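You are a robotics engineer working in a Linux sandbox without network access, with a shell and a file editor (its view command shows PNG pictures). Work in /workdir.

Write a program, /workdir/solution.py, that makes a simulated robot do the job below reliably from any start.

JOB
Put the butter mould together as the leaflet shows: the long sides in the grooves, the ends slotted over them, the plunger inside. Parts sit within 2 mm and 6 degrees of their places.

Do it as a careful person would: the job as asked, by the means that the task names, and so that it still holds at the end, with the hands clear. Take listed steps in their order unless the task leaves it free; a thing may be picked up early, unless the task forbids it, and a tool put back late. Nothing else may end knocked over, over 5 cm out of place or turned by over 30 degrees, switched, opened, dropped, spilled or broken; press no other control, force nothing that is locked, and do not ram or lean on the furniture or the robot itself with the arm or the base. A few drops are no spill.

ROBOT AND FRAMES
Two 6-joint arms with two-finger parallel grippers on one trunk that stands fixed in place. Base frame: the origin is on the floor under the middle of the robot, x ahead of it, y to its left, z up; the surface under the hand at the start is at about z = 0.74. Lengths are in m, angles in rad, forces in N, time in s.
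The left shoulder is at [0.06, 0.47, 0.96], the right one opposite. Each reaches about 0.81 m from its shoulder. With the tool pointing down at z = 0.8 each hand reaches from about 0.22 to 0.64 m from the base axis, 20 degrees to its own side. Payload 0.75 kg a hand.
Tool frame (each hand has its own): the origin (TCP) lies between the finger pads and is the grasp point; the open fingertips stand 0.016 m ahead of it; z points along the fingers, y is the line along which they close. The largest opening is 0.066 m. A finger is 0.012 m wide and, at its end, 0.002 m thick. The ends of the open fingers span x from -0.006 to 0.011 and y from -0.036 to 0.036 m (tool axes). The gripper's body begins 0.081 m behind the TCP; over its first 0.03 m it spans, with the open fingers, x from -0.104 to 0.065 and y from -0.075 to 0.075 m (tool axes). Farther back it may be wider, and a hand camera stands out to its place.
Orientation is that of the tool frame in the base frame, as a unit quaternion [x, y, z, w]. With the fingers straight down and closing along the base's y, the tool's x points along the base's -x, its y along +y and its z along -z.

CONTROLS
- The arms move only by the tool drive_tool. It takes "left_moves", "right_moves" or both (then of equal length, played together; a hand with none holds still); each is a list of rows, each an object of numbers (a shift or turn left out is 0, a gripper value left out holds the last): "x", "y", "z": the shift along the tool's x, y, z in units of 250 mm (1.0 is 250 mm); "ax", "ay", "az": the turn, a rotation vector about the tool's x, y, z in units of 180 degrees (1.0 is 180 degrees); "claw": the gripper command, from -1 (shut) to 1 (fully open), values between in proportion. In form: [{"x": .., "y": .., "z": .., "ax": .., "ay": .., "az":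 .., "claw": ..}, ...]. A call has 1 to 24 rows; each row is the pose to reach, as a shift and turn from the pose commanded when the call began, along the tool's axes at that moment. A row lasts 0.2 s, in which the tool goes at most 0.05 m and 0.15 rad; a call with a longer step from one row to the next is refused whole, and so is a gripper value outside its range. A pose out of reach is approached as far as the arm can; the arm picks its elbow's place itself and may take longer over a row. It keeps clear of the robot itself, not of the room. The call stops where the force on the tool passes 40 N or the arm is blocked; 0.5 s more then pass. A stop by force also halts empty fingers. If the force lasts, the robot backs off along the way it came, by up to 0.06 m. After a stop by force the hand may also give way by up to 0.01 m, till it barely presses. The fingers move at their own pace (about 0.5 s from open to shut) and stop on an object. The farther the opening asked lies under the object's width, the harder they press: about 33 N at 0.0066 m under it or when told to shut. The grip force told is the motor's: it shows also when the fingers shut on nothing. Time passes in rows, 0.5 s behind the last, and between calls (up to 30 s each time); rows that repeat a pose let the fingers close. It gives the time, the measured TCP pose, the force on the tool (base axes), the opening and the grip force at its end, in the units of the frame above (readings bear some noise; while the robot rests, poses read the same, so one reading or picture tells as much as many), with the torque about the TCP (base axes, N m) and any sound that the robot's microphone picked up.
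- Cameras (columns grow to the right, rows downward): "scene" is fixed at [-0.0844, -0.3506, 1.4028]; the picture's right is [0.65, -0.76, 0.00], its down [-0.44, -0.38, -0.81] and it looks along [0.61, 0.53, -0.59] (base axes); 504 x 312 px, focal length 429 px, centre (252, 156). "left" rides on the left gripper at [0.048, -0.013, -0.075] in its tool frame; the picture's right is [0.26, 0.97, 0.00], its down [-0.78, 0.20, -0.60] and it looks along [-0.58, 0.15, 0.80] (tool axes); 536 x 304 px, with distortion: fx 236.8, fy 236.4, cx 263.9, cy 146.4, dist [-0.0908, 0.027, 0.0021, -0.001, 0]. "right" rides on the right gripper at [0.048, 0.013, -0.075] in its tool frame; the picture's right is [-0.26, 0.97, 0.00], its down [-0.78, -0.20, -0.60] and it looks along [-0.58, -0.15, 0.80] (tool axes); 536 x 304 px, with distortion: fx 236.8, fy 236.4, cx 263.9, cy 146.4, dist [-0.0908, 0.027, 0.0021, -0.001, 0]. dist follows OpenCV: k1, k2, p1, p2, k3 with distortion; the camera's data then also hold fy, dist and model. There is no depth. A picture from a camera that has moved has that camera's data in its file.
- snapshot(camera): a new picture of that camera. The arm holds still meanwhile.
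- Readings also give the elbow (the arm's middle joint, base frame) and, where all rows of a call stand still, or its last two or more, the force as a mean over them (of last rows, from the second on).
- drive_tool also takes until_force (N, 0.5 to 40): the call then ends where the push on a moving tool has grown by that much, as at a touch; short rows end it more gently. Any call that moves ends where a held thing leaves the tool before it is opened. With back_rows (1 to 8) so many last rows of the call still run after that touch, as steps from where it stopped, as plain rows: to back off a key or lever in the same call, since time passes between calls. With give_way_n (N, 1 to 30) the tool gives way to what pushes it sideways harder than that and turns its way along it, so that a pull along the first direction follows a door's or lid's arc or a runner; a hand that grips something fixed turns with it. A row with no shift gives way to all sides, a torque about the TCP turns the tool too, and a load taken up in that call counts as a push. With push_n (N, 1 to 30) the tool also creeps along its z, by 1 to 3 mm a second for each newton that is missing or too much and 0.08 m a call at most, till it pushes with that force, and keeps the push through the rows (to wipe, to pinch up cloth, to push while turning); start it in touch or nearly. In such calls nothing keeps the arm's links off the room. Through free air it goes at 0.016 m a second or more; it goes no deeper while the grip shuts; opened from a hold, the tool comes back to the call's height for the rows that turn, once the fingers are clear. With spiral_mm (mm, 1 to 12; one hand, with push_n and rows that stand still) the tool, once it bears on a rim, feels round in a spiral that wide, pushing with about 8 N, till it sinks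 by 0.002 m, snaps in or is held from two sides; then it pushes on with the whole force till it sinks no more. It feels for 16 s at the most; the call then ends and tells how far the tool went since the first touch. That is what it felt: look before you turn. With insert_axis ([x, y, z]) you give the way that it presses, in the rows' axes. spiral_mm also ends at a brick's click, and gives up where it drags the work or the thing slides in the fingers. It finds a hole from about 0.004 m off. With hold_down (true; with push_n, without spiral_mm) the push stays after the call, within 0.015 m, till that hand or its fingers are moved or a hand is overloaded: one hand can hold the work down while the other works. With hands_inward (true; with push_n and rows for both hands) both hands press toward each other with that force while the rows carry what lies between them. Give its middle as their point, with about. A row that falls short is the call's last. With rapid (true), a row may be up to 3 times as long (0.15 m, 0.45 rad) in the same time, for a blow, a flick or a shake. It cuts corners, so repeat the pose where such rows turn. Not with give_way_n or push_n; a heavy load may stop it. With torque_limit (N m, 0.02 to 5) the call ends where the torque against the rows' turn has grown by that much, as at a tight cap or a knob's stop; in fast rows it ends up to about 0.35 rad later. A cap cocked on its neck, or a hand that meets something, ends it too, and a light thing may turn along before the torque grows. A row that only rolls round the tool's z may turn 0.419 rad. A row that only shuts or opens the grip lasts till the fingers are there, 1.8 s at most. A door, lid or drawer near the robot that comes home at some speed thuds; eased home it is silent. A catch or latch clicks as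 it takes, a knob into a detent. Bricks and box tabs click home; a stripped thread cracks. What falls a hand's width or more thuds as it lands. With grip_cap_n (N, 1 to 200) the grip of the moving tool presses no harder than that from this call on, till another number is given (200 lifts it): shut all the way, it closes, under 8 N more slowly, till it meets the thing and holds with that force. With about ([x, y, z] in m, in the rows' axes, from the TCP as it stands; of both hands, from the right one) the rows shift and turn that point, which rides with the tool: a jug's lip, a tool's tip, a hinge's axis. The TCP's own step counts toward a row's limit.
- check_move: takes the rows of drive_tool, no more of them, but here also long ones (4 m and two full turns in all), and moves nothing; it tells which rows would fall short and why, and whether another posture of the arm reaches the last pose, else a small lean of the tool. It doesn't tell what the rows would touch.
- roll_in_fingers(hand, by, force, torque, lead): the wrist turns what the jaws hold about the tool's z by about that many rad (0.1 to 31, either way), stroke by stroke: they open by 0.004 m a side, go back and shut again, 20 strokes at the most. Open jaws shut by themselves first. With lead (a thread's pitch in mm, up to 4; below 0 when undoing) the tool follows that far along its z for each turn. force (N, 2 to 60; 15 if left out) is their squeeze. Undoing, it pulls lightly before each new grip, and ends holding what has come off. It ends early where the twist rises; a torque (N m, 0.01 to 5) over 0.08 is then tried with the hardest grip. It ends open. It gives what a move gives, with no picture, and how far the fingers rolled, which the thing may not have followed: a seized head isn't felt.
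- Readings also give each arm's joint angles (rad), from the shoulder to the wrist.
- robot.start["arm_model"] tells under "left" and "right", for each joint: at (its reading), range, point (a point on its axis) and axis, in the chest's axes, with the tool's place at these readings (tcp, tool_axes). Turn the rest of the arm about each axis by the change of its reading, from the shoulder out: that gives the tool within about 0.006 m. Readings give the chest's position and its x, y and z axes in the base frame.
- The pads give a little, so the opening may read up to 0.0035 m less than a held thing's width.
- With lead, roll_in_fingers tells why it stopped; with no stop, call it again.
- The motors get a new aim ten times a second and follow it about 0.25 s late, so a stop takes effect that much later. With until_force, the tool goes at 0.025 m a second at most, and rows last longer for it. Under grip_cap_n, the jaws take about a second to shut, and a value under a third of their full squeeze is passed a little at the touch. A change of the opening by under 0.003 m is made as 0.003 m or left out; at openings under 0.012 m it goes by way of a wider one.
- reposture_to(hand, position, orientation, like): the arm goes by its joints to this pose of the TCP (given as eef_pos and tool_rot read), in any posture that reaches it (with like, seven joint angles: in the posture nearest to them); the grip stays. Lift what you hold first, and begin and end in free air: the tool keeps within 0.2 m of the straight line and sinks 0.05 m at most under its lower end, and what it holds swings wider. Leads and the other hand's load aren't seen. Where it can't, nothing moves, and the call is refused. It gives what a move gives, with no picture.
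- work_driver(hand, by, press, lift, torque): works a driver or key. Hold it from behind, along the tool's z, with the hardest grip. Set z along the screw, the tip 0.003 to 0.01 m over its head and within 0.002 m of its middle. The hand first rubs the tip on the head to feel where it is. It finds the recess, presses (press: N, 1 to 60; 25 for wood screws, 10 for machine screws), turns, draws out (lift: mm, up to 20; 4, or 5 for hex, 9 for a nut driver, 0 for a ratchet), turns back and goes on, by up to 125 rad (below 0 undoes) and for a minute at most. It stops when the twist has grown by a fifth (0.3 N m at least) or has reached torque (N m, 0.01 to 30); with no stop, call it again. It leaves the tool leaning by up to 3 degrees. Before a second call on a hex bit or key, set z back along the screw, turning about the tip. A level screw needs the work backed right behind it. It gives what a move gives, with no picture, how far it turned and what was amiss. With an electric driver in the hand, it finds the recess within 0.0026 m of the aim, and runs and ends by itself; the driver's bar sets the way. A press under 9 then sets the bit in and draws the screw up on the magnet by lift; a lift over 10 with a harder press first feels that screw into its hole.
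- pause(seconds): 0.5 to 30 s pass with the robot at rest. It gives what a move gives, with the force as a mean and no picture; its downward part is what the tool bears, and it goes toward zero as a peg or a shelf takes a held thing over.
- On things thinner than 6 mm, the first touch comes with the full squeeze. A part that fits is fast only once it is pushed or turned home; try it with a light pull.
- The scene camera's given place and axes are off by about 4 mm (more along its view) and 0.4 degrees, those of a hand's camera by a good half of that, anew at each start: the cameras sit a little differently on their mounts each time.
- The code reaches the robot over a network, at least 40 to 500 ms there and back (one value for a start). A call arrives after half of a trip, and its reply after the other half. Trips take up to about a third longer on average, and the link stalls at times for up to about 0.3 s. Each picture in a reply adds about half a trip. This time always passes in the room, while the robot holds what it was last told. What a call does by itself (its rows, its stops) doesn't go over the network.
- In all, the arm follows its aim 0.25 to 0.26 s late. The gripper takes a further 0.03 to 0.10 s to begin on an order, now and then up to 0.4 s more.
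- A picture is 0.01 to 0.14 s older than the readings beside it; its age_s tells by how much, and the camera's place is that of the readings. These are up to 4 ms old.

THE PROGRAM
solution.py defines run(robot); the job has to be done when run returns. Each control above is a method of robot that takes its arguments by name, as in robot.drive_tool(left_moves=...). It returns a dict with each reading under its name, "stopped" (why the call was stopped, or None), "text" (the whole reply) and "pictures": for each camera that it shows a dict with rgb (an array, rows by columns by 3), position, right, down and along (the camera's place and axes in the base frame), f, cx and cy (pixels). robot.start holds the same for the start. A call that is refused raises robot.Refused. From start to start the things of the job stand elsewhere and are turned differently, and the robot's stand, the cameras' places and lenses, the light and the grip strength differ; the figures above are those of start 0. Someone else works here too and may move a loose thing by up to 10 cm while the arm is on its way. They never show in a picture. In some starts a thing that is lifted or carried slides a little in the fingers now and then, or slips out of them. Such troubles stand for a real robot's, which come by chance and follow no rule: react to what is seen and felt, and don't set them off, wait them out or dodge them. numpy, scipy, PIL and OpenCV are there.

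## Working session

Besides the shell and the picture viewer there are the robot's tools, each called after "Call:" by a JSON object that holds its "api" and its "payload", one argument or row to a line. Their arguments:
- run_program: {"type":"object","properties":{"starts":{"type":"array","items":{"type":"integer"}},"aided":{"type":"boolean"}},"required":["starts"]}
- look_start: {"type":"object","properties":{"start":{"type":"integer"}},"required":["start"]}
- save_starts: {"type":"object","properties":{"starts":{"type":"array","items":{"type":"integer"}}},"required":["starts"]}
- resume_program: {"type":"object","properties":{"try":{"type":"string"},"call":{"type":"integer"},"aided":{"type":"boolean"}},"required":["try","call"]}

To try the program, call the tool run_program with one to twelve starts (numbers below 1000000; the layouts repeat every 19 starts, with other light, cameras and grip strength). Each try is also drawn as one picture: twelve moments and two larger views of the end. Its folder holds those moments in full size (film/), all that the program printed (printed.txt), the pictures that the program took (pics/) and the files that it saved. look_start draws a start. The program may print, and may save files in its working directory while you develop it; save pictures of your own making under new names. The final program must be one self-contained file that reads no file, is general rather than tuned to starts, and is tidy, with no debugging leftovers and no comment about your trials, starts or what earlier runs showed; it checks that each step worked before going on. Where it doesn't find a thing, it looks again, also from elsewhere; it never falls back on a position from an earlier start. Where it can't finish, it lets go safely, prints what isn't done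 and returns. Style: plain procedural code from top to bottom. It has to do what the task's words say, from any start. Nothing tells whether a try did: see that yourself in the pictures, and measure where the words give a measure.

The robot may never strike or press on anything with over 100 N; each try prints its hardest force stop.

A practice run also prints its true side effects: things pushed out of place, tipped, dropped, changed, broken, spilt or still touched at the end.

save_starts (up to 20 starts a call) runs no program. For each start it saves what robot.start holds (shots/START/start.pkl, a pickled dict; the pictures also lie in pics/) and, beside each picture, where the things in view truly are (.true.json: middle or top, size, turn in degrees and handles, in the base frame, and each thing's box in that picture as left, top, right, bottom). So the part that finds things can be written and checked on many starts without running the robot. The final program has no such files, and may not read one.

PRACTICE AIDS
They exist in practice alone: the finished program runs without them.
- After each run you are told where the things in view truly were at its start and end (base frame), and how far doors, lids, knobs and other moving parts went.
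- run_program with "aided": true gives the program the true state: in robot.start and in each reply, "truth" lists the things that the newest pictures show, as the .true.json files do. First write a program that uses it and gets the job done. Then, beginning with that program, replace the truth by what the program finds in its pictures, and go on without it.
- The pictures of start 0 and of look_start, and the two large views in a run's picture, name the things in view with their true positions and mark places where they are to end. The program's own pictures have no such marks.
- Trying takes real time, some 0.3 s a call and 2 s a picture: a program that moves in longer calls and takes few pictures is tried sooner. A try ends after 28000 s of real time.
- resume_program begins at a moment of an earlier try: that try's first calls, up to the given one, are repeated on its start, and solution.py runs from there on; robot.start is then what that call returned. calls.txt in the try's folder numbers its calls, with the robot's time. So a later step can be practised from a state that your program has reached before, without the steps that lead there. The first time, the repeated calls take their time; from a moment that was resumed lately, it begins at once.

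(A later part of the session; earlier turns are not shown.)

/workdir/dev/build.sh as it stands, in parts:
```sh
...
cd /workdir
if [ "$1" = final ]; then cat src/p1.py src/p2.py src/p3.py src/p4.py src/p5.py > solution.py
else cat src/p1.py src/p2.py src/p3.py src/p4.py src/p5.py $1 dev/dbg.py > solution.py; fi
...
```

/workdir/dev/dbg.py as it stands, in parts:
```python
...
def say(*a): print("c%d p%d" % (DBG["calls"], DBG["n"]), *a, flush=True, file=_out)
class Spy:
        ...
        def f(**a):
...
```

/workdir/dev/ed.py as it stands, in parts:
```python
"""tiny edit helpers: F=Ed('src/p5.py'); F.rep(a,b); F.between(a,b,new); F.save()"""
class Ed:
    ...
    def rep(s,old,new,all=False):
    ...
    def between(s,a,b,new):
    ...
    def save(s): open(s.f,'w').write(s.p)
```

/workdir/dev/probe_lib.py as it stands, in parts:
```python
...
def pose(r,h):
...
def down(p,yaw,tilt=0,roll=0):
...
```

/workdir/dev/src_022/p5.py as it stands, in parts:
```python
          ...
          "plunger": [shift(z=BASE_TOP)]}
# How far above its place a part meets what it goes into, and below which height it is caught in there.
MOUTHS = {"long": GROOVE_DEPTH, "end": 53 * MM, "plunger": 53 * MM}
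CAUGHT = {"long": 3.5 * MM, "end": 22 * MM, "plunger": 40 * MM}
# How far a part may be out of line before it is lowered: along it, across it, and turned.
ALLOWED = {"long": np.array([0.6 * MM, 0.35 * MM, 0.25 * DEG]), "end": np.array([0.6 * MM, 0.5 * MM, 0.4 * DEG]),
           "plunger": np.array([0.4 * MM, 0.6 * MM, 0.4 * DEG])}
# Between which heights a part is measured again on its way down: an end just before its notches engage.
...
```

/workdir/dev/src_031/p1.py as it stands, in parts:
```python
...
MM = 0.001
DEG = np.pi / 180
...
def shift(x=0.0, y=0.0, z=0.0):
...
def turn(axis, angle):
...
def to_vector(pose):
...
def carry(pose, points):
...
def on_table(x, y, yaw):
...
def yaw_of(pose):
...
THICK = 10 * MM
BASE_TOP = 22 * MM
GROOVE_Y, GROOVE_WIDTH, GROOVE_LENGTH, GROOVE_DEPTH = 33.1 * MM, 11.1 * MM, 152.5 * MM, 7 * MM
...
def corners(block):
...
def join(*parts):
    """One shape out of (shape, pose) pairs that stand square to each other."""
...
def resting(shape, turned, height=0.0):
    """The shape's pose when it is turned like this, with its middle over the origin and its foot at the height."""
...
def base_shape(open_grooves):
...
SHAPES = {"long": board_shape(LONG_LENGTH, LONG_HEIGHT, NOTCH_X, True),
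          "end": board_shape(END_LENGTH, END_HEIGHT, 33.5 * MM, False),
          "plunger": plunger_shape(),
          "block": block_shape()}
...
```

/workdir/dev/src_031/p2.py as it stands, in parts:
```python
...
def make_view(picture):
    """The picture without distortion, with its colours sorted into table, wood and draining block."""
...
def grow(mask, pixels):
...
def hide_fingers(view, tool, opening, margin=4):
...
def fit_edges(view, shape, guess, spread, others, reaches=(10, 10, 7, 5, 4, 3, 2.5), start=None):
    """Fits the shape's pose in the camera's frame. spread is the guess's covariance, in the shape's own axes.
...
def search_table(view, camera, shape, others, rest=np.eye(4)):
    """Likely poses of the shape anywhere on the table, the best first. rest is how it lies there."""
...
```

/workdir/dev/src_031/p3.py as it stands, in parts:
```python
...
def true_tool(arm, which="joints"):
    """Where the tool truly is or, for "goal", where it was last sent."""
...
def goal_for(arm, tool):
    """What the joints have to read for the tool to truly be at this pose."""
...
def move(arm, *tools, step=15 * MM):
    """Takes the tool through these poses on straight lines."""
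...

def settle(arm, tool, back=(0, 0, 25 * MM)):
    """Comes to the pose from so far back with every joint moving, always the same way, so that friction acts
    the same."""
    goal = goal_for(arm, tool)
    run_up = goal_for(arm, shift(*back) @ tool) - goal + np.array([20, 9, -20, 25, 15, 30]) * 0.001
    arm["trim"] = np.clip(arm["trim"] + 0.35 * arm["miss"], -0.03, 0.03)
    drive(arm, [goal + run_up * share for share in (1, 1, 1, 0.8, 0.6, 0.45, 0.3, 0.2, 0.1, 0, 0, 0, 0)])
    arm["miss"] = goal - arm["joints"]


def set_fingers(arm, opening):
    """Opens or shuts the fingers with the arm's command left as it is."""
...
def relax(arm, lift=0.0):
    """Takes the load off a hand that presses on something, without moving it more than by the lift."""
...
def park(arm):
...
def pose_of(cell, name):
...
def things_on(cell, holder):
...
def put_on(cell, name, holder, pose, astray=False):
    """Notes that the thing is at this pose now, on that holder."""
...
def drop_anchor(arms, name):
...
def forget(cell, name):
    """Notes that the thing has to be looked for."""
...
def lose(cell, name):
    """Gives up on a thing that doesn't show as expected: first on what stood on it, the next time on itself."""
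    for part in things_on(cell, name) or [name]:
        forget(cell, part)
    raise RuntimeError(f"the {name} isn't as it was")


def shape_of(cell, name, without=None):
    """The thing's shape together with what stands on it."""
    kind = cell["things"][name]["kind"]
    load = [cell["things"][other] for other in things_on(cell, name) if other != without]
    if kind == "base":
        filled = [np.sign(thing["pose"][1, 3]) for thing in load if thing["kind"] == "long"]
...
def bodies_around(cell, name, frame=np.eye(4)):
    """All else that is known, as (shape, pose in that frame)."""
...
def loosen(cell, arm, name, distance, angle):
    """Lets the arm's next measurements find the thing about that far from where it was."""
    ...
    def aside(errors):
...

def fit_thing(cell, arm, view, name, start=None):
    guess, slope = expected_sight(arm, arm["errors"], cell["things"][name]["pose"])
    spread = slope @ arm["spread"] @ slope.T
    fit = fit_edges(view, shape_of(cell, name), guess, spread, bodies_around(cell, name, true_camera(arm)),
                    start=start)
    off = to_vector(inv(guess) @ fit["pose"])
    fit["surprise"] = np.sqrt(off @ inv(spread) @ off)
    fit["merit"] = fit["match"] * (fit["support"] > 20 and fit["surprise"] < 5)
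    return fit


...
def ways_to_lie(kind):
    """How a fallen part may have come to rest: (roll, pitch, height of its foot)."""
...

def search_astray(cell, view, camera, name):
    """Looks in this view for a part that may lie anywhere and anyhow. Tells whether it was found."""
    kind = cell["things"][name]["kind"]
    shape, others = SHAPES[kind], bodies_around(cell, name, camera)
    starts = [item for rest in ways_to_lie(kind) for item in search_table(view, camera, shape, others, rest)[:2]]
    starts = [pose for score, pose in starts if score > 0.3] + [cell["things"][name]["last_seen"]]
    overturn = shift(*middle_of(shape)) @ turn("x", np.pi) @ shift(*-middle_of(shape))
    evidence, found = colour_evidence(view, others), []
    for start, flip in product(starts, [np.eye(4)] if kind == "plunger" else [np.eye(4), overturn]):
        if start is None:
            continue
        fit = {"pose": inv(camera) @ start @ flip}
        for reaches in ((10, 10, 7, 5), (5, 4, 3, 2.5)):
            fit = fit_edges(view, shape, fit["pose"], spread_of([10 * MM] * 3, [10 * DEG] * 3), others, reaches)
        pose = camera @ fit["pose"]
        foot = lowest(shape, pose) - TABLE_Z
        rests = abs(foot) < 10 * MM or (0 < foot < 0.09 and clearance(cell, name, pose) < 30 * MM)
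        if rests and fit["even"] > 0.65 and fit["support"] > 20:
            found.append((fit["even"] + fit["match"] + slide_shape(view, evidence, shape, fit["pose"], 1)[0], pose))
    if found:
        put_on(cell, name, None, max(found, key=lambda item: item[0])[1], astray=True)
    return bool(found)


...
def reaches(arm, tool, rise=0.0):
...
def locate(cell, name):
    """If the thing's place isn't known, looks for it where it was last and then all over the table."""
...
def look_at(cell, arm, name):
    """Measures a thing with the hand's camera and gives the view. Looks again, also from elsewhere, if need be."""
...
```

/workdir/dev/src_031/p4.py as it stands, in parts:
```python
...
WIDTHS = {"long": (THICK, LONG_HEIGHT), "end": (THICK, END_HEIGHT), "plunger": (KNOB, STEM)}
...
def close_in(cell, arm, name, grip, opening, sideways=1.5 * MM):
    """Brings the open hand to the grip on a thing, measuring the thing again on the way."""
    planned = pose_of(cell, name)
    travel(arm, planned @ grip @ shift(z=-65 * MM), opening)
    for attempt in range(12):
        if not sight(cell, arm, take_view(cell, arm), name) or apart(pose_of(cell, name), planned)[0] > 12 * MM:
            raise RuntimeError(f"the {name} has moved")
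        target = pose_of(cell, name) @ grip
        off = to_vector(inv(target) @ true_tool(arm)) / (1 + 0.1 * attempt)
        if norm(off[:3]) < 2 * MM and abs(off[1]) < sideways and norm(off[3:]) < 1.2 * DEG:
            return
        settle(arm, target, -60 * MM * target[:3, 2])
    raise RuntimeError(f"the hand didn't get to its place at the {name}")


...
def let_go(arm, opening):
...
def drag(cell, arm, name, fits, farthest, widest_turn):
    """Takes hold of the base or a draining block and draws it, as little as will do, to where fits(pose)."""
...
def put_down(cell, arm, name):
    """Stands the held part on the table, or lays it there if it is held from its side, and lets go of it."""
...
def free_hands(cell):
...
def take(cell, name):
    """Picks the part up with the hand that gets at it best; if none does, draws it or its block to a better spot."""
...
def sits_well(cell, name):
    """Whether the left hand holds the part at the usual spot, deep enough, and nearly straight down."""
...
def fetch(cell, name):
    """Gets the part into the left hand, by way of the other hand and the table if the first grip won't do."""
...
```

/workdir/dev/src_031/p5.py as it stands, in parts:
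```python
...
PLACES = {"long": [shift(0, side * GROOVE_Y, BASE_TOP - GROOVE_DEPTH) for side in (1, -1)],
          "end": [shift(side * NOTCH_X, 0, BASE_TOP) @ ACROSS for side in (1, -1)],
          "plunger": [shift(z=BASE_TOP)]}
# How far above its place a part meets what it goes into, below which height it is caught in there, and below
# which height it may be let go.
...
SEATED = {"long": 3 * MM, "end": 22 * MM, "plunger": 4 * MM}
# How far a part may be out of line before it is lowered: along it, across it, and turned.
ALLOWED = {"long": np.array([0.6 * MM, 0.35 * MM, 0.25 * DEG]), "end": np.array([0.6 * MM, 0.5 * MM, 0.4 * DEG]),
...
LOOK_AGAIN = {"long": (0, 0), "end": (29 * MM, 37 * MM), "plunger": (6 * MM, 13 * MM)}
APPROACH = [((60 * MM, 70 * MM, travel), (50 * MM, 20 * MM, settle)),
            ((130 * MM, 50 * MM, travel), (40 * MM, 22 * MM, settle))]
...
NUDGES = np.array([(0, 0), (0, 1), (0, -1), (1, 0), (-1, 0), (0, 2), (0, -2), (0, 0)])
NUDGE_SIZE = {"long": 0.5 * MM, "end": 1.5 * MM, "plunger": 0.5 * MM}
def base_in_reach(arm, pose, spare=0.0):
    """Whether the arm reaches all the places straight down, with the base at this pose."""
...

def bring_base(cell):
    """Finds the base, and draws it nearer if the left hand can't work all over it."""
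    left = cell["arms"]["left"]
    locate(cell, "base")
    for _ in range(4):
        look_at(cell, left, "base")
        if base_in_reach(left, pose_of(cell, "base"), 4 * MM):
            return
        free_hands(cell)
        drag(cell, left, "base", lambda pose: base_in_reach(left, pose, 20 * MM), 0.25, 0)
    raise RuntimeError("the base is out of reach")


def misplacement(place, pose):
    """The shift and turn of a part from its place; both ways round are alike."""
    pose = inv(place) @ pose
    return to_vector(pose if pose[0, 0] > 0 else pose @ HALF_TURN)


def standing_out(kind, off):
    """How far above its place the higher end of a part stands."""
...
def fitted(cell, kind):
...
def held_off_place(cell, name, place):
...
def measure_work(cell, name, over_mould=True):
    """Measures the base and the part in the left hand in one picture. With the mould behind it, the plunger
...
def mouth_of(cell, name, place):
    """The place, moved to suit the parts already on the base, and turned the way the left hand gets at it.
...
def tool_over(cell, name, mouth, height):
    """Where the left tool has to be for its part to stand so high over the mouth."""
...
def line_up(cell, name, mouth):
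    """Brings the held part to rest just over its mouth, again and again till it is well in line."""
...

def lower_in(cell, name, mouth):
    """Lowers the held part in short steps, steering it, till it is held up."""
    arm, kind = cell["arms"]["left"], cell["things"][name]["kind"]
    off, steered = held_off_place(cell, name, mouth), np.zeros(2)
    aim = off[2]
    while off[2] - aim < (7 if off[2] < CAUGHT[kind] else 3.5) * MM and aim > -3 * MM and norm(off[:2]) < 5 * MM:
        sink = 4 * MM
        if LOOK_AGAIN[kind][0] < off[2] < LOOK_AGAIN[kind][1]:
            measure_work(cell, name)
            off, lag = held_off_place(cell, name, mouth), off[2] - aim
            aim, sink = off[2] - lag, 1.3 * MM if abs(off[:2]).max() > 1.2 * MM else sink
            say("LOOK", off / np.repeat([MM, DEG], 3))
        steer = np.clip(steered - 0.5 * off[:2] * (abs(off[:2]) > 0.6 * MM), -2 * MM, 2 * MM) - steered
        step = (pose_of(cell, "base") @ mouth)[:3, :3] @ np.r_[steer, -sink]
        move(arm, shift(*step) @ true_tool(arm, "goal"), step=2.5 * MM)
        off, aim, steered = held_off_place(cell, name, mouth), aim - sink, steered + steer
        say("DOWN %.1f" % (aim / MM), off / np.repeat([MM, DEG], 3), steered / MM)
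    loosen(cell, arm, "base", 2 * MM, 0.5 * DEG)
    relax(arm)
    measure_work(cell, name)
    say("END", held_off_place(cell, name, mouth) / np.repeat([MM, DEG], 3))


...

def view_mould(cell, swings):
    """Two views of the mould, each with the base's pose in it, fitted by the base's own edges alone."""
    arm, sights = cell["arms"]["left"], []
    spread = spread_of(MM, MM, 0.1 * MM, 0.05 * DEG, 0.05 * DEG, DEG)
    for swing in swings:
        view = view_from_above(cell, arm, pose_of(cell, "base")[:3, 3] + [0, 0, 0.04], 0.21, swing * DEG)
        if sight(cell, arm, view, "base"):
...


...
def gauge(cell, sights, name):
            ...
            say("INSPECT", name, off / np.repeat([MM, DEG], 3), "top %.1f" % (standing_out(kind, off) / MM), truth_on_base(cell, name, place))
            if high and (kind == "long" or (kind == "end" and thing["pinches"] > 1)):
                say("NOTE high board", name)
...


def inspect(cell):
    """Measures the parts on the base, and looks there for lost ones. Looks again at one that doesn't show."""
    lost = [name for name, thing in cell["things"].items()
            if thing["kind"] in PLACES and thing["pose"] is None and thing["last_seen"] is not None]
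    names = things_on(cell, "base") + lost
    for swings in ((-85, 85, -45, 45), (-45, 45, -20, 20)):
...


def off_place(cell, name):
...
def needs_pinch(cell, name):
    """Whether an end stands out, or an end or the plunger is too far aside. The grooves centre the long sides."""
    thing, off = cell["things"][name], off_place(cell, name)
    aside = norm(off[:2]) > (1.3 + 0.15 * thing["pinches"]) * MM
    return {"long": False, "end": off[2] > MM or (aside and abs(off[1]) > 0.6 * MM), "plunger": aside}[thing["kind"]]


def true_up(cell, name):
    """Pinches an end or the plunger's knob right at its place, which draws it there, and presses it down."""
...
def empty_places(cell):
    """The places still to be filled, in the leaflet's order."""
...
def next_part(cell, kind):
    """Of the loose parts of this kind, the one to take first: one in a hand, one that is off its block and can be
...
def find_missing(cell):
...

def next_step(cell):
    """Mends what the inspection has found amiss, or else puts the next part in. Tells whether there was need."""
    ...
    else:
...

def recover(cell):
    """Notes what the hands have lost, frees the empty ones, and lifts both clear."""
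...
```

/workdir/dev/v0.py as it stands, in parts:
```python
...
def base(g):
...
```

View /workdir/dev/z1.png

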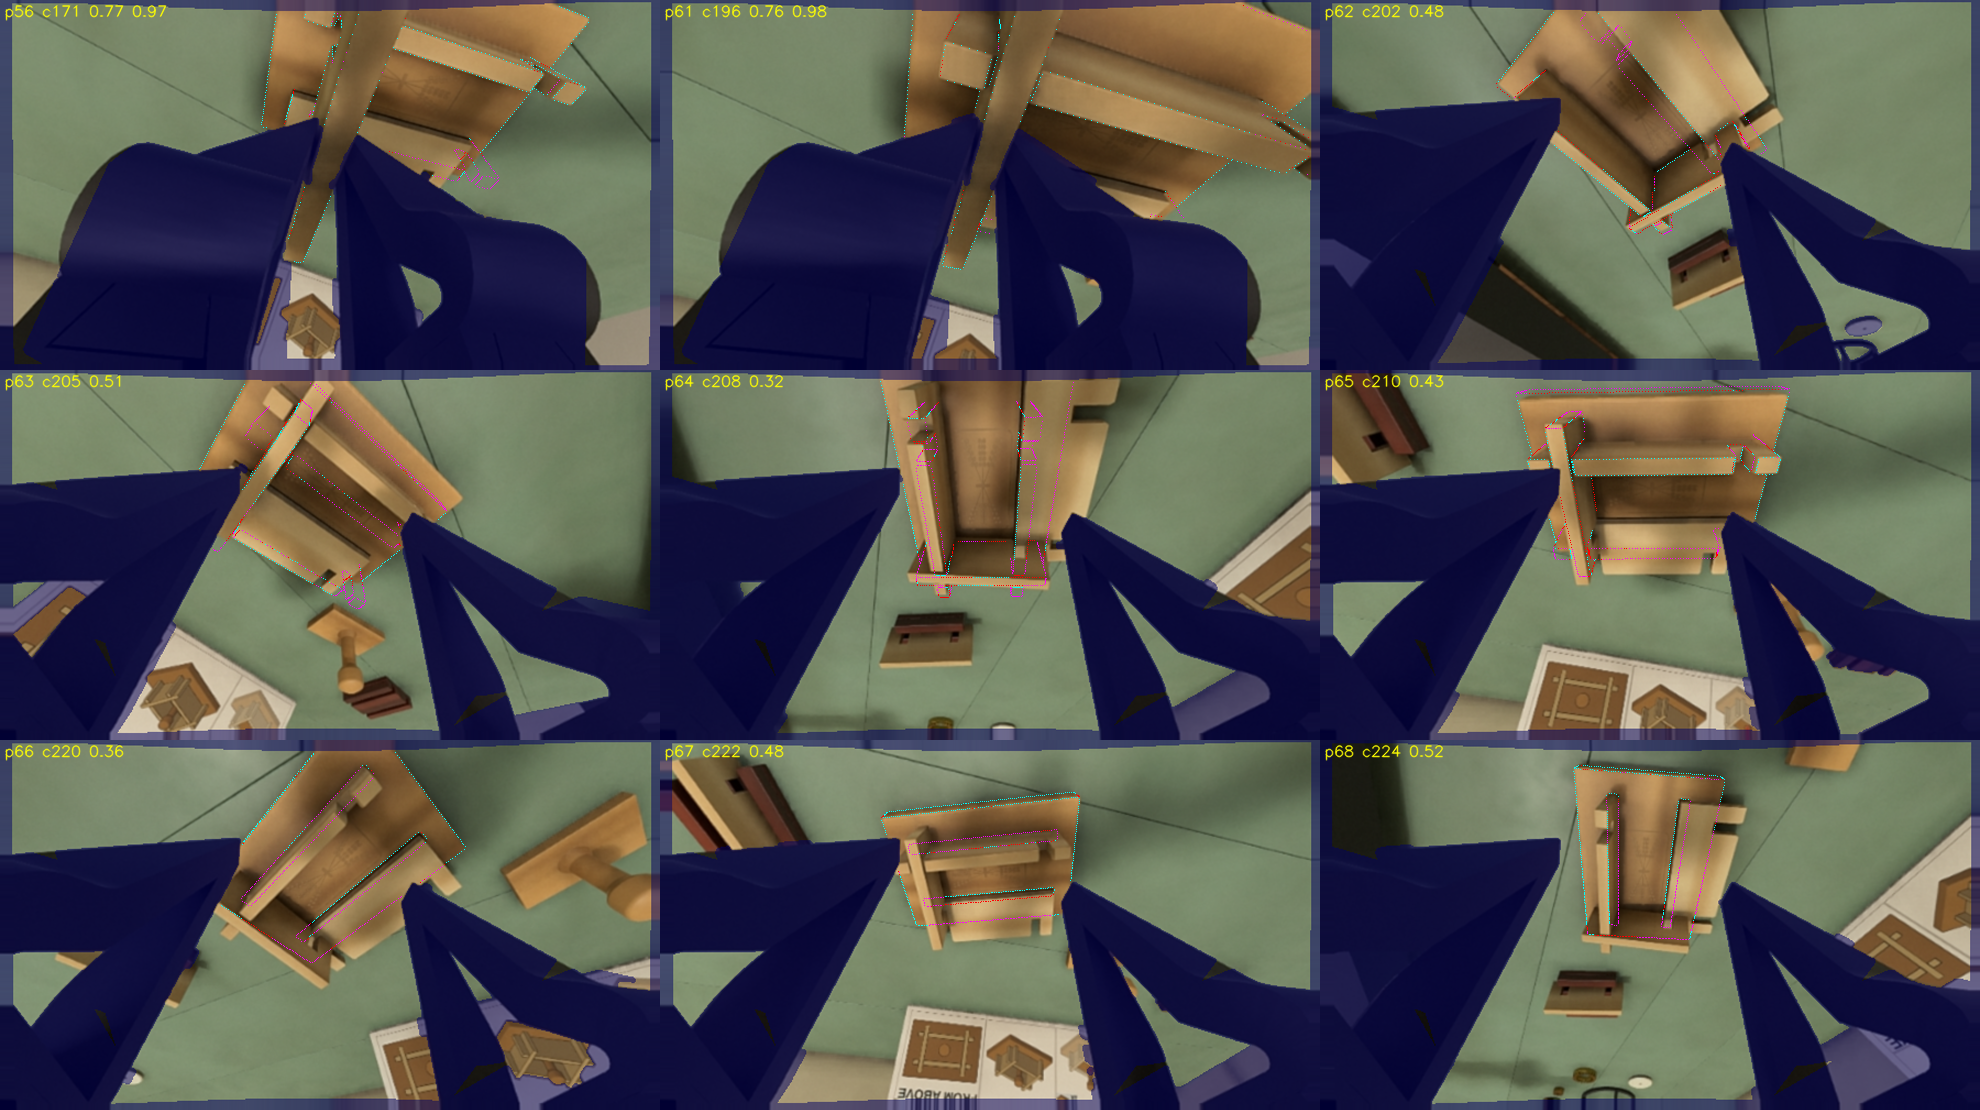

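```bash
cd /workdir; cat src/p2.py
```

```text
# ---------------------------------------------------------------- pictures

def camera_pose(picture):
    pose = shift(*picture["position"])
    pose[:3, :3] = Rotation.from_matrix(np.array([picture[k] for k in ("right", "down", "along")]).T).as_matrix()
    return pose


def make_view(picture):
    """The picture without distortion, with its colours sorted into table, wood and draining block."""
    rgb = np.asarray(picture["rgb"], np.float32)
    focal, centre = picture["f"], np.array([picture["cx"], picture["cy"]]) - 0.5
    valid = np.ones(rgb.shape[:2], np.float32)
    if "dist" in picture:
        pad = np.array([32, 16])
        old = np.array([[focal, 0, centre[0]], [0, picture["fy"], centre[1]], [0, 0, 1]])
        centre = centre + pad
        new = np.array([[focal, 0, centre[0]], [0, focal, centre[1]], [0, 0, 1]])
        size = (rgb.shape[1] + 2 * int(pad[0]), rgb.shape[0] + 2 * int(pad[1]))
        maps = cv2.initUndistortRectifyMap(old, np.array(picture["dist"], float), None, new, size, cv2.CV_32FC1)
        rgb = np.clip(cv2.remap(rgb, *maps, cv2.INTER_CUBIC, borderMode=cv2.BORDER_REPLICATE), 0, 255)
        valid = cv2.remap(valid, *maps, cv2.INTER_NEAREST)
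    smooth = cv2.GaussianBlur(rgb, (0, 0), 0.8) + 4
    red, green, blue = smooth.transpose(2, 0, 1)
    greenish = (green > 1.02 * red) & (green > 1.1 * blue) & (green > 50)
    table = np.median(smooth[greenish], axis=0) if greenish.sum() > 300 else np.array([112.0, 126.0, 98.0])
    level = np.log(smooth / table).astype(np.float32)
    light, warm, yellow = level.mean(2), level[..., 0] - level[..., 1], level[..., 1] - level[..., 2]
    block = (warm > 0.38) & (warm - 0.6 * yellow > 0.42) & (light < -0.25)
    soft = np.log((cv2.GaussianBlur(rgb, (0, 0), 0.6) + 20) / (table + 16))
    return {"focal": focal, "centre": centre, "valid": valid > 0, "light": light,
            "table": (abs(warm) < 0.11) & (yellow > -0.13) & (light > -1.0),
            "wood": (warm > 0.2) & (yellow > 0.03) & (light > -1.3) & ~block,
            "block": block,
            "linear": ((cv2.GaussianBlur(rgb, (0, 0), 0.5) / table) ** 2.2).astype(np.float32),
            "tones": np.dstack([soft.mean(2), 2.5 * (soft[..., 0] - soft[..., 1]),
                                soft[..., 1] - soft[..., 2]]).astype(np.float32)}


def project(view, points):
    return view["focal"] * points[..., :2] / np.maximum(points[..., 2:], 4 * MM) + view["centre"]


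def rays_of(view, pixels):
    return np.c_[(pixels - view["centre"]) / view["focal"], np.ones(len(pixels))]


def grow(mask, pixels):
    kernel = cv2.getStructuringElement(cv2.MORPH_ELLIPSE, (2 * pixels + 1,) * 2)
    return cv2.dilate(mask.astype(np.uint8), kernel) > 0


def fill_hull(canvas, pixels, value):
    hull = cv2.convexHull(np.round(np.clip(pixels, -4000, 4000) * 8).astype(np.int32))
    cv2.fillConvexPoly(canvas, hull, int(value), shift=3)


def draw_fingers(view, tool, opening, hulls=FINGER):
    """Where the fingers are in the picture; tool is in the camera's frame."""
    canvas = np.zeros(view["valid"].shape, np.uint8)
    for hull in hulls:
        for side in (1, -1):
            fill_hull(canvas, project(view, carry(tool, (hull + [0, opening / 2, 0]) * [1, side, 1])), 1)
    return canvas > 0


def hide_fingers(view, tool, opening, margin=4):
    plain = (view["wood"] & (view["light"] > -0.9)) | (view["table"] & (view["light"] > -0.5))
    fingers = grow(draw_fingers(view, tool, opening), margin) & ~plain
    view["valid"] = view["valid"] & ~grow(cv2.morphologyEx(fingers.astype(np.uint8), cv2.MORPH_OPEN, None), 1)


def find_camera_offset(view, mount, opening):
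    """How far the camera sits off its given place, across its view, from where the fingertips show."""
    dark = cv2.GaussianBlur(np.clip((-0.75 - view["light"]) * 4, -1, 1), (0, 0), 0.7)
    tips = np.arange(dark.shape[0])[:, None] < 0.62 * dark.shape[0]
    near = grow(draw_fingers(view, inv(mount), opening, FINGER[:1]), 25) & tips & view["valid"]

    def misfit(offset):
        mask = draw_fingers(view, inv(mount @ shift(*offset)), opening, FINGER[:2])
        rim = near & grow(~mask, 7)
        return 3 * (norm(offset) / MM) ** 2 + dark[rim & grow(mask, 7) & ~mask].sum() - dark[rim & mask].sum()

    best = np.zeros(2)
    for step, count in ((MM, 6), (0.25 * MM, 3)):
        best = min((best + step * (np.array(cell) - count) for cell in np.ndindex((2 * count + 1,) * 2)), key=misfit)
    return best


def draw_shape(view, shape, pose):
    """The shape's stuff in each pixel; pose is in the camera's frame."""
    canvas = np.zeros(view["valid"].shape, np.uint8)
    for i in np.argsort(shape["stuff"] != BLOCK, kind="stable"):
        points = carry(pose, corners(shape["boxes"][i]))
        if points[:, 2].min() > 10 * MM:
            fill_hull(canvas, project(view, points), shape["stuff"][i])
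    return canvas


def knob_outline(view, pose):
    """The plunger as a shape whose only edge is its knob's outline in this view."""
    pixels = project(view, carry(pose, KNOB_POINTS)).astype(np.float32)
    ring = KNOB_POINTS[cv2.convexHull(pixels, returnPoints=False)[:, 0]]
    tangents = np.roll(ring, -1, axis=0) - np.roll(ring, 1, axis=0)
    return {"points": ring, "tangents": tangents / norm(tangents, axis=1, keepdims=True),
            "boxes": SHAPES["plunger"]["boxes"][:1], "stuff": np.array([WOOD])}


def cast(rays, bodies):
    """Depth, stuff and face of what each ray of the camera meets first among the (shape, pose) bodies."""
    depth, stuff, face = np.full(len(rays), 9.0), np.full(len(rays), TABLE), np.zeros(len(rays), int)
    rows = np.arange(len(rays))
    for number, (shape, pose) in enumerate(bodies):
        way = rays @ pose[:3, :3]
        way[abs(way) < 1e-9] = 1e-9
        steps = (shape["boxes"] - inv(pose)[:3, 3])[:, :, None] / way
        enter, leave = np.minimum(steps[:, 0], steps[:, 1]), np.maximum(steps[:, 0], steps[:, 1]).min(2)
        reach = enter.max(2)
        reach[(reach > leave) | (reach < 0)] = 9.0
        first = reach.argmin(0)
        closer = reach[first, rows] < depth
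        depth[closer] = reach[first, rows][closer]
        stuff[closer] = shape["stuff"][first][closer]
        face[closer] = 1 + 3 * number + enter[first, rows].argmax(1)[closer]
    return depth, stuff, face


# ---------------------------------------------------------------- fitting a shape's edges

# How light, warmth and yellowness change across an edge from one stuff to another.
TONES = {TABLE: np.array([0, 0, 0]), WOOD: np.array([0, 1, 0.2]), BLOCK: np.array([-0.8, 1.1, 0]),
         GROOVE: np.array([-1.2, 0.7, -0.2])}


def edge_normals(view, points, tangents):
    along = project(view, points + 0.1 * MM * tangents) - project(view, points)
    length = norm(along, axis=1)
    return along[:, ::-1] * [1, -1] / (length[:, None] + 1e-12), length * 20


def visible_edges(view, shape, pose, others):
    """The edge points that show, the change of tone expected across each (0 if unknown) and their weights."""
    points = carry(pose, shape["points"])
    pixels = project(view, points)
    height, width = view["valid"].shape
    chosen = np.flatnonzero((points[:, 2] > 0.02) & (pixels > 1).all(1) & (pixels < [width - 2, height - 2]).all(1))
    column, row = np.round(pixels[chosen]).astype(int).T
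    chosen = chosen[~grow(~view["valid"], 2)[row, column]]
    bodies = [(shape, pose)] + others
    chosen = chosen[cast(rays_of(view, pixels[chosen]), bodies)[0] > points[chosen, 2] - 0.7 * MM]
    normals, spacing = edge_normals(view, points[chosen], shape["tangents"][chosen] @ pose[:3, :3].T)
    beside = [cast(rays_of(view, pixels[chosen] + step * normals), bodies) for step in (-3, -0.4, 0.4, 3)]
    stuff, face = np.array([hit[1] for hit in beside]), np.array([hit[2] for hit in beside])
    tones = np.array([TONES[k] for k in range(4)])
    change = tones[stuff[2]] - tones[stuff[1]]
    change /= norm(change, axis=1, keepdims=True) + 1e-9
    outline = stuff[1] != stuff[2]
    crowded = (stuff[0] != stuff[1]) | (stuff[2] != stuff[3])
    creased = (face[0] != face[1]) | (face[2] != face[3])
    weights = np.minimum(spacing / 3, 1) * np.where(outline, 1, 0.5)
    weights *= np.select([crowded | (creased & ~outline), creased], [0.15, 0.35], 1)
    weights *= np.where((stuff[1] == WOOD) | (stuff[2] == WOOD), 1, 0.4)
    return chosen, change, weights


def match_edges(view, pixels, normals, change, reach):
    """How far along its normal each edge point finds an edge in the picture, and how clear that edge is."""
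    steps = np.arange(-reach - 3.5, reach + 3.6, 0.5)
    line = pixels[:, None] + steps[:, None] * normals[:, None]
    sideways = normals[:, None, ::-1] * [1, -1]

    def profile(image):
        spots = [(line + k * sideways).astype(np.float32) for k in (-1, 0, 1)]
        return sum(cv2.remap(image, s[..., 0], s[..., 1], cv2.INTER_LINEAR, borderMode=cv2.BORDER_REPLICATE)
                   for s in spots) / 3

    tones = profile(view["tones"])
    slope = np.roll(tones, -2, 1) - np.roll(tones, 2, 1)
    signed = (slope * change[:, None]).sum(2)
    strength = np.where(change.any(1)[:, None], signed, norm(slope, axis=2))
    strength[profile((~view["valid"]).astype(np.float32)) > 0] = 0
    peaks = (strength >= np.roll(strength, 1, 1)) & (strength > np.roll(strength, -1, 1)) & (abs(steps) <= reach)
    merit = peaks * np.clip(strength, 0, 0.35) * np.exp(-0.5 * (steps / (0.7 * reach)) ** 2)
    rows, best = np.arange(len(pixels)), np.clip(merit.argmax(1), 7, len(steps) - 8)
    # The place itself comes from linear light, in which blur doesn't shift an edge.
    window = best[:, None] + np.arange(-4, 5)
    colours = profile(view["linear"])[rows[:, None], window]
    rise = np.maximum((np.diff(colours, axis=1) * (colours[:, -1:] - colours[:, :1])).sum(2), 0) + 1e-12
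    offset = (rise * (steps[window[:, 1:]] - 0.25)).sum(1) / rise.sum(1)
    return offset, np.clip((strength[rows, best] - 0.04) / 0.1, 0, 1) * (merit.max(1) > 0)


def fit_edges(view, shape, guess, spread, others, reaches=(10, 10, 7, 5, 4, 3, 2.5), start=None):
    """Fits the shape's pose in the camera's frame. spread is the guess's covariance, in the shape's own axes.
    In the result, "match" is the share of edges that agree; in "even" short edges count as much as long ones."""
    pose, prior = guess if start is None else start, inv(spread)
    for step, reach in enumerate(reaches):
        if step % 2 == 0:
            chosen, change, weights = visible_edges(view, shape, pose, others)
            if weights.sum() < 3:
                return {"pose": guess, "support": 0.0, "match": 0.0, "even": 0.0, "spread": spread}
        local = shape["points"][chosen]
        pixels = project(view, carry(pose, local))
        normals, _ = edge_normals(view, carry(pose, local), shape["tangents"][chosen] @ pose[:3, :3].T)
        offset, clear = match_edges(view, pixels, normals, change, reach)
        found = pixels + offset[:, None] * normals
        for _ in range(3):
            points = carry(pose, local)
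            error = ((project(view, points) - found) * normals).sum(1)
            pull = np.c_[normals, -(normals * points[:, :2]).sum(1) / points[:, 2]] * view["focal"] / points[:, 2:]
            pull = pull @ pose[:3, :3]
            jacobian = np.c_[pull, np.cross(local, pull)]
            trust = weights * clear / (1 + (error / (0.22 * reach)) ** 2)
            information = jacobian.T @ (jacobian * trust[:, None]) + prior
            gradient = jacobian.T @ (trust * error) + prior @ to_vector(inv(guess) @ pose)
            pose = pose @ from_vector(-np.linalg.solve(information, gradient))
    agrees = weights * (clear > 0.3) * (abs(error) < np.maximum(1, 0.45 * MM * view["focal"] / points[:, 2]))
    outline = weights * np.where(change.any(1), 1, 0.3)
    direction = abs(shape["tangents"][chosen]).argmax(1)
    even = outline / (np.bincount(direction, outline)[direction] + 5)
    return {"pose": pose, "support": agrees.sum(), "spread": inv(information),
            "match": np.average(agrees > 0, weights=outline), "even": np.average(agrees > 0, weights=even)}


# ---------------------------------------------------------------- finding a shape by its colours

def colour_evidence(view, others):
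    """Per stuff, how much each pixel speaks for it. Known wood tells nothing; a known block counts as table."""
    drawn = np.array([draw_shape(view, shape, pose) for shape, pose in others] + [np.zeros_like(view["valid"])])
    usable, backdrop = view["valid"] & np.isin(drawn, (TABLE, BLOCK)).all(0), (drawn == BLOCK).any(0)
    table, wood, block = (mask * usable.astype(np.float32) for mask in (
        view["table"] | (backdrop & ~view["wood"]), view["wood"], view["block"] & ~backdrop))
    pale = usable * (view["light"] > 0.1) * (1 - wood) * (1 - table)
    dark = usable * (view["light"] < -0.6) * (1 - table)
    return {TABLE: 0.6 * table - wood - block, WOOD: wood - table - pale - 0.4 * block,
            BLOCK: block + 0.3 * (dark - block) - table - pale - 0.4 * wood, GROOVE: dark - table - pale}


def slide_shape(view, evidence, shape, pose, reach):
    """Slides the shape's outline over the picture; gives the best score (1 at most) and its shift in pixels."""
    drawn = draw_shape(view, shape, pose)
    if not drawn.any():
        return -1.0, np.zeros(2)
    border = int(np.clip(7 * MM * view["focal"] / pose[2, 3], 2, 9))
    x, y, width, height = cv2.boundingRect(drawn)
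    x, y = x - border, y - border
    width, height = width + 2 * border, height + 2 * border
    drawn = np.pad(drawn, border)[y + border:y + border + height, x + border:x + border + width]
    total, pad = 0, reach + border
    for stuff, image in evidence.items():
        stencil = (grow(drawn, border) & (drawn == TABLE) if stuff == TABLE else drawn == stuff).astype(np.float32)
        if stencil.any():
            area = np.pad(image.astype(np.float32), pad)[y + border:, x + border:]
            total = total + cv2.matchTemplate(area[:height + 2 * reach, :width + 2 * reach], stencil, cv2.TM_CCORR)
    _, best, _, place = cv2.minMaxLoc(total)
    return best / (0.6 * grow(drawn, border).sum() + 0.4 * np.count_nonzero(drawn)), np.array(place) - reach


def drop_to_height(view, camera, pixels, height):
    rays = rays_of(view, np.atleast_2d(pixels)) @ camera[:3, :3].T
    return camera[:3, 3] + rays * ((height - camera[2, 3]) / np.minimum(rays[:, 2], -0.05))[:, None]


def search_near(view, camera, evidence, shape, seed, yaws, reach):
    """The best (score, pose) of the shape, resting like seed and turned by one of the yaws, near the seed."""
    middle, best = carry(seed, middle_of(shape)), (-1.0, seed)
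    for yaw in yaws:
        pose = shift(*middle) @ turn("z", yaw) @ shift(*-middle) @ seed
        score, moved = slide_shape(view, evidence, shape, inv(camera) @ pose, reach)
        if score > best[0]:
            pixel = project(view, carry(inv(camera), middle)) + moved
            best = (score, shift(*drop_to_height(view, camera, pixel, middle[2])[0] - middle) @ pose)
    return best


def search_table(view, camera, shape, others, rest=np.eye(4)):
    """Likely poses of the shape anywhere on the table, the best first. rest is how it lies there."""
    evidence = colour_evidence(view, others)
    things = (evidence[WOOD] > 0.5) | (evidence[BLOCK] > 0.5)
    things = cv2.morphologyEx(things.astype(np.uint8), cv2.MORPH_OPEN, np.ones((2, 2)))
    rows, columns = np.nonzero(things & grow(view["table"], 6))
    spots = drop_to_height(view, camera, np.c_[columns, rows], TABLE_Z + 0.02)[:, :2]
    spots = spots[(spots > [0.18, -0.6]).all(1) & (spots < [0.85, 0.9]).all(1)]
    seeds = []
    while len(spots) > 15 and len(seeds) < 24:
        sample = spots[::len(spots) // 200 + 1]
        near = norm(sample[:, None] - spots, axis=2) < 0.06
        seeds.append(spots[near[near.sum(1).argmax()]].mean(0))
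        spots = spots[norm(spots - seeds[-1], axis=1) > 0.07]
    found = []
    for x, y in seeds:
        seed = on_table(x, y, 0) @ rest
        scale = view["focal"] / norm(seed[:3, 3] - camera[:3, 3])
        found.append(search_near(view, camera, evidence, shape, seed, np.arange(0, 360, 15) * DEG,
                                 int(0.06 * scale) + 2) + (scale,))
    found = sorted(found, key=lambda item: -item[0])[:4]
    found = [search_near(view, camera, evidence, shape, pose, np.arange(-12, 13, 4) * DEG, int(0.015 * scale) + 2)
             for _, pose, scale in found]
    return sorted(found, key=lambda item: -item[0])
```

```bash
cd /workdir; cat > dev/t_junk.py <<'E'
import pickle,sys
exec(open('src/p1.py').read()+open('src/p2.py').read())
L=pickle.load(open('runs/031_start32/log.pkl','rb'))
for e in L:
    if 62<=e['n']<=69:
        v=make_view(e['picture']); hide_fingers(v,*e['fingers']); f=e['fits'][0]
        out=[]
        for shape,mask in ((f['shape'],0),(base_shape([]),0),(base_shape([]),1),(base_shape([GROOVE_Y,-GROOVE_Y]),1)):
            w=dict(v,valid=v['valid']&grow(v['table'],14)) if mask else v
            g=fit_edges(w,shape,f['guess'],f['spread'],f['others'])
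            out.append('%.2f/%3.0f %s'%(g['match'],g['support'],np.round(to_vector(inv(f['guess'])@g['pose'])[:2]/MM,1)))
        print(e['n'],' | '.join(out))
E
python dev/t_junk.py
```

```text
62 0.48/129 [1.  3.5] | 0.61/ 70 [ 0.2 -7.4] | 0.76/ 71 [ 0.2 -7.5] | 0.76/ 71 [ 0.2 -7.5]
63 0.51/108 [0.4 2. ] | 0.45/ 53 [ 0.4 -1. ] | 0.62/ 56 [  0.4 -11.9] | 0.61/ 55 [  0.4 -11.9]
64 0.32/ 94 [-3.5 -2.8] | 0.34/ 67 [7.5 0.7] | 0.57/ 62 [7.2 0.9] | 0.56/ 62 [7.8 1. ]
65 0.43/156 [-2.1 -6.3] | 0.73/170 [-2.3 -2.5] | 0.83/169 [-2.3 -2.5] | 0.83/169 [-2.3 -2.5]
66 0.36/126 [-2.9 -2.9] | 0.46/ 62 [-2.8 -2.8] | 0.70/ 64 [-2.9 -2.8] | 0.70/ 64 [-2.9 -2.8]
67 0.48/181 [-0.   0.6] | 0.75/137 [0.  0.6] | 0.85/138 [0.  0.6] | 0.85/138 [0.  0.6]
68 0.53/192 [1.7 0.6] | 0.62/124 [1.5 1.1] | 0.73/117 [1.4 1.4] | 0.73/117 [1.4 1.4]
69 0.33/117 [-2.8 -2.8] | 0.48/ 65 [-2.7 -2.7] | 0.69/ 61 [-2.8 -2.8] | 0.69/ 61 [-2.8 -2.8]
```

```bash
cd /workdir; cat > dev/t_lag.py <<'E'
import sys,glob,re
import numpy as np
kind=sys.argv[1]; rows=[]
for pre in sys.argv[2:]:
  for d in sorted(glob.glob('/workdir/runs/%s_start*'%pre)):
    tr=[]
    for l in open(d+'/dbg.txt'):
        w=l.split(); v=lambda i=0:[float(x) for x in re.findall(r'\[(.*?)\]',l)[i].split()]
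        if w[2]=='HOVER': tr=[]
        if w[2]=='DOWN': tr.append((float(w[3]),v()))
        if w[2]=='SEAT' and w[3]==kind: rows+=[(o[2],o[2]-a,np.hypot(o[0],o[1]),float(w[-1])<3) for a,o in tr]
R=np.array(rows)
for lo in range(0,56,4):
    m=(R[:,0]>=lo)&(R[:,0]<lo+4)&(R[:,3]>0)
    if m.any(): print(lo,m.sum(),'lag',np.percentile(R[m,1],[5,50,90,100]).round(1),'drift',np.percentile(R[m,2],[50,90,100]).round(1))
E
python dev/t_lag.py end 030 031
```

```text
0 75 lag [-0.1  1.8  4.9  7.5] drift [0.6 1.3 1.4]
4 45 lag [-0.1  1.   3.1  4.7] drift [0.6 1.2 1.7]
8 45 lag [-0.3  0.9  2.3  4.1] drift [0.5 1.1 1.4]
12 49 lag [-0.2  1.2  2.7  4.3] drift [0.6 1.2 2.1]
16 42 lag [-0.3  0.8  2.4  3.2] drift [0.6 1.1 2. ]
20 48 lag [-0.7  1.1  2.7  3.3] drift [0.7 1.1 1.5]
24 50 lag [-0.9  0.7  2.1  3. ] drift [0.8 1.4 2.2]
28 53 lag [-1.2  0.5  1.9  2.9] drift [0.8 1.5 2.1]
32 54 lag [-1.   0.4  1.6  2.4] drift [0.7 1.5 3.3]
36 41 lag [-1.3  0.4  1.4  2.3] drift [0.5 1.1 2.6]
40 46 lag [-0.8  0.5  1.7  2.6] drift [0.6 1.3 2. ]
44 51 lag [-0.5  0.6  1.7  2.1] drift [0.7 1.  1.5]
48 42 lag [-0.6  0.4  1.4  3.3] drift [0.6 1.1 1.5]
52 26 lag [-0.4  0.6  1.4  1.5] drift [0.6 1.2 1.5]
```

```bash
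cd /workdir; python - <<'E'
exec(open('/workdir/dev/ed.py').read())
e=Ed('src/p3.py')
e.rep('''def settle(arm, tool, back=(0, 0, 25 * MM)):
    """Comes to the pose from so far back with every joint moving, always the same way, so that friction acts
    the same."""
    goal = goal_for(arm, tool)
    run_up = goal_for(arm, shift(*back) @ tool) - goal + np.array([20, 9, -20, 25, 15, 30]) * 0.001
''','''def settle(arm, tool, back=(0, 0, 25 * MM), swing=1.0):
    """Comes to the pose from so far back with every joint moving, always the same way, so that friction acts
    the same. At full swing the run-up begins about 15 mm aside."""
    goal = goal_for(arm, tool)
    run_up = goal_for(arm, shift(*back) @ tool) - goal + swing * np.array([20, 9, -20, 25, 15, 30]) * 0.001
''')
e.rep('''        forget(cell, part)
    raise RuntimeError(f"the {name} isn't as it was")
''','''        forget(cell, part)
    drop_anchor(cell["arms"].values(), name)
    raise RuntimeError(f"the {name} isn't as it was")


def lost_parts(cell):
    return [name for name, thing in cell["things"].items()
            if thing["kind"] not in ("base", "block") and thing["pose"] is None and thing["last_seen"] is not None]
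''')
e.rep('''def fit_thing(cell, arm, view, name, start=None):
    guess, slope''','''def fit_thing(cell, arm, view, name, start=None):
    """Fits a thing with all that stands on it. While lost parts may cover the base, only its outline counts."""
    if name == "base" and lost_parts(cell):
        view = dict(view, valid=view["valid"] & grow(view["table"], 14))
    guess, slope''')
e.rep('''    shape, others = SHAPES[kind], bodies_around(cell, name, camera)
    starts = [item for rest in ways_to_lie(kind) for item in search_table(view, camera, shape, others, rest)[:2]]
    starts = [pose for score, pose in starts if score > 0.3] + [cell["things"][name]["last_seen"]]
''','''    shape, others, last = SHAPES[kind], bodies_around(cell, name, camera), cell["things"][name]["last_seen"]
    starts = [item for rest in ways_to_lie(kind) for item in search_table(view, camera, shape, others, rest)[:2]]
    starts = [pose for score, pose in starts if score > 0.3] + ([] if last is None else [last] + toppled(kind, last))
''')
e.rep('''        if start is None:
            continue
''','')
e.rep('''def search_astray(cell''','''def toppled(kind, pose):
    """Where a board that stood at this pose lies if it has fallen over on the base. No colour shows it there."""
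    flat = resting(SHAPES[kind], turn("x", np.pi / 2), BASE_TOP)
    spot = on_table(*pose[:2, 3], yaw_of(pose))
    return [spot @ shift(y=y * MM) @ flat for y in range(-45, 46, 10) if kind != "plunger"]


def search_astray(cell''')
e.save()
e=Ed('src/p4.py')
e.rep("settle(arm, target, -60 * MM * target[:3, 2])","settle(arm, target, -60 * MM * target[:3, 2], 0.5)")
e.save()
e=Ed('src/p5.py')
e.between('# How far above its place a part meets','# How far a part may be out of line','''# How far above its place a part meets what it goes into, and below which height it is caught in there.
MOUTHS = {"long": GROOVE_DEPTH, "end": 53 * MM, "plunger": 53 * MM}
CAUGHT = {"long": 3.5 * MM, "end": 48 * MM, "plunger": 45 * MM}
# Between which heights an end's notches and the long sides' notches run into each other.
ENGAGING = (22 * MM, 29.5 * MM)
''')
e.between('def bring_base(cell):','def misplacement','''def bring_base(cell):
    """Draws the base nearer, till the left hand can work all over it."""
    left = cell["arms"]["left"]
    free_hands(cell)
    drag(cell, left, "base", lambda pose: base_in_reach(left, pose, 20 * MM), 0.25, 0)
    look_at(cell, left, "base")


''')
e.between('def lower_in(cell','def view_mould','''def pace(kind, height):
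    """For a part at this height: how far it is lowered in one step, and how far it may trail or drift aside before
    it counts as held up. Bearing down on the engaging notches would push the long sides over."""
    if kind == "end" and ENGAGING[0] < height < ENGAGING[1]:
        return 2 * MM, 3 * MM, 2.5 * MM
    return 4 * MM, 7 * MM if height < CAUGHT[kind] else 3.5 * MM, 5 * MM


def lower_in(cell, name, mouth):
    """Lowers the held part in short steps, steering it, till it is held up."""
    arm, kind = cell["arms"]["left"], cell["things"][name]["kind"]
    off, steered = held_off_place(cell, name, mouth), np.zeros(2)
    aim = off[2]
    while aim > -3 * MM:
        sink, most_lag, most_drift = pace(kind, off[2])
        if off[2] - aim > most_lag or norm(off[:2]) > most_drift:
            break
        if LOOK_AGAIN[kind][0] < off[2] < LOOK_AGAIN[kind][1]:
            measure_work(cell, name)
            off, lag = held_off_place(cell, name, mouth), off[2] - aim
            aim, sink = off[2] - lag, 1.3 * MM if abs(off[:2]).max() > 1.2 * MM else sink
            say("LOOK", off / np.repeat([MM, DEG], 3))
        steer = np.clip(steered - 0.5 * off[:2] * (abs(off[:2]) > 0.6 * MM), -2 * MM, 2 * MM) - steered
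        step = (pose_of(cell, "base") @ mouth)[:3, :3] @ np.r_[steer, -sink]
        move(arm, shift(*step) @ true_tool(arm, "goal"), step=2.5 * MM)
        off, aim, steered = held_off_place(cell, name, mouth), aim - sink, steered + steer
        say("DOWN %.1f" % (aim / MM), off / np.repeat([MM, DEG], 3), steered / MM)
    loosen(cell, arm, "base", 2 * MM, 0.5 * DEG)
    relax(arm)
    measure_work(cell, name)
    say("END", held_off_place(cell, name, mouth) / np.repeat([MM, DEG], 3))


def may_let_go(kind, off):
    """Whether the part is in. An end that is well in line slides home by itself once its notches engage."""
    if kind == "end" and ENGAGING[0] < off[2] < ENGAGING[1]:
        return abs(off[:2]).max() < 1.8 * MM
    return standing_out(kind, off) < {"long": 3 * MM, "end": 25 * MM, "plunger": 4 * MM}[kind] and norm(off[:2]) < 4 * MM


def fit_in(cell, name, place):
    """Puts the part that the left hand holds into its place."""
    arm, kind, mouth = cell["arms"]["left"], cell["things"][name]["kind"], mouth_of(cell, name, place)
    park(cell["arms"]["right"])
    for attempt, nudge in enumerate(NUDGES * NUDGE_SIZE[kind]):
        if attempt == 0 or name == "plunger":
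            for back, height, go in APPROACH[name == "plunger"]:
                tool = tool_over(cell, name, mouth, height)
                go(arm, shift(*back * tool[:2, 0]) @ tool)
                measure_work(cell, name, back < 0.1)
        if not sits_well(cell, name) or not reaches(arm, tool_over(cell, name, mouth, 25 * MM)):
            put_down(cell, arm, name)
            raise RuntimeError(f"the {name} can't be put in with this grip")
        line_up(cell, name, mouth @ shift(*nudge))
        lower_in(cell, name, mouth @ shift(*nudge))
        off = held_off_place(cell, name, place)
        say("SEAT", name, "%.1f" % (standing_out(kind, off) / MM))
        if may_let_go(kind, off):
            put_on(cell, name, "base", pose_of(cell, "base") @ place @ shift(*off[:2]))
            if off[2] > 4 * MM:
                say("NOTE let slide", off / np.repeat([MM, DEG], 3))
                set_fingers(arm, THICK + 4 * MM)
            let_go(arm, WIDTHS[kind][0] + 20 * MM)
            return
        heights = (off[2] - MOUTHS[kind] + 4 * MM, max(off[2] - MOUTHS[kind] + 5 * MM, 20 * MM))
        move(arm, *[tool_over(cell, name, mouth, height) for height in heights], step=4 * MM)
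        measure_work(cell, name)
    raise RuntimeError(f"the {name} didn't go in")


''')
e.rep('''            if high and (kind == "long" or (kind == "end" and thing["pinches"] > 1)):''','''            if high and (kind == "long" or (kind == "end" and (thing["pinches"] > 1 or off[2] > ENGAGING[0]))):''')
e.rep('''    lost = [name for name, thing in cell["things"].items()
            if thing["kind"] in PLACES and thing["pose"] is None and thing["last_seen"] is not None]
''','''    lost = lost_parts(cell)
''')
e.rep('''    aside = norm(off[:2]) > (1.3 + 0.15 * thing["pinches"]) * MM''','''    aside = norm(off[:2]) > (1.3 - 0.1 * (name == "plunger") + 0.15 * thing["pinches"]) * MM''')
e.between('def next_step(cell):','def recover(cell):','''def in_the_way(cell):
    """What has to come off the base before the work can go on: fallen parts that lie where the mould is to be,
    the last part if one below it is missing, and a plunger that hasn't gone down."""
    def in_mould(name):
        points = carry(inv(pose_of(cell, "base")) @ pose_of(cell, name), shape_of(cell, name)["points"])
        return (abs(points[:, :2]) < [80 * MM, 58 * MM]).all(1).any()

    order, gaps = list(PLACES), empty_places(cell)
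    later = order[order.index(gaps[0][0]) + 1:] if gaps else []
    stuck = [name for name in fitted(cell, "plunger") if off_place(cell, name)[2] > MM]
    fallen = [name for name in things_on(cell, None) if cell["things"][name]["astray"] and in_mould(name)]
    return stuck + fallen + [name for kind in later for name in fitted(cell, kind)]


def top_of(cell, name):
    return carry(pose_of(cell, name), np.vstack([corners(block) for block in shape_of(cell, name)["boxes"]]))[:, 2].max()


def next_step(cell):
    """Mends what the inspection has found amiss, or else puts the next part in. Tells whether there was need."""
    gaps, parts, clutter = empty_places(cell), things_on(cell, "base"), in_the_way(cell)
    askew = [name for kind in PLACES for name in fitted(cell, kind) if needs_pinch(cell, name)]
    if clutter:
        say("NOTE take off", clutter)
        take(cell, max(clutter, key=lambda name: top_of(cell, name)))
    elif not gaps and not askew:
        return False
    elif not base_in_reach(cell["arms"]["left"], pose_of(cell, "base"), 0 if parts else 4 * MM):
        bring_base(cell)
    elif askew and not things_on(cell, "left"):
        true_up(cell, askew[0])
    else:
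        kind, place = gaps[0]
        name = next_part(cell, kind)
        fetch(cell, name)
        fit_in(cell, name, place)
    return True


def assemble(cell):
    """Takes one step after the other, each followed by an inspection, till all the parts sit well."""
    locate(cell, "base")
    look_at(cell, cell["arms"]["left"], "base")
    for _ in range(30):
        if not things_on(cell, "left"):
            inspect(cell)
        find_missing(cell)
        if not next_step(cell):
            return
    raise RuntimeError("the parts don't sit well yet")


''')
e.save()
E
cat > dev/r.py <<'E'

RESUME = ("031_start32", 210, "recover"); RETRIES = 8
E
dev/build.sh dev/r.py; awk 'length>120{print FILENAME": "FNR}' src/*.py
```

```text
1987 solution.py
src/p5.py: 152
src/p5.py: 232
src/p5.py: 332
```

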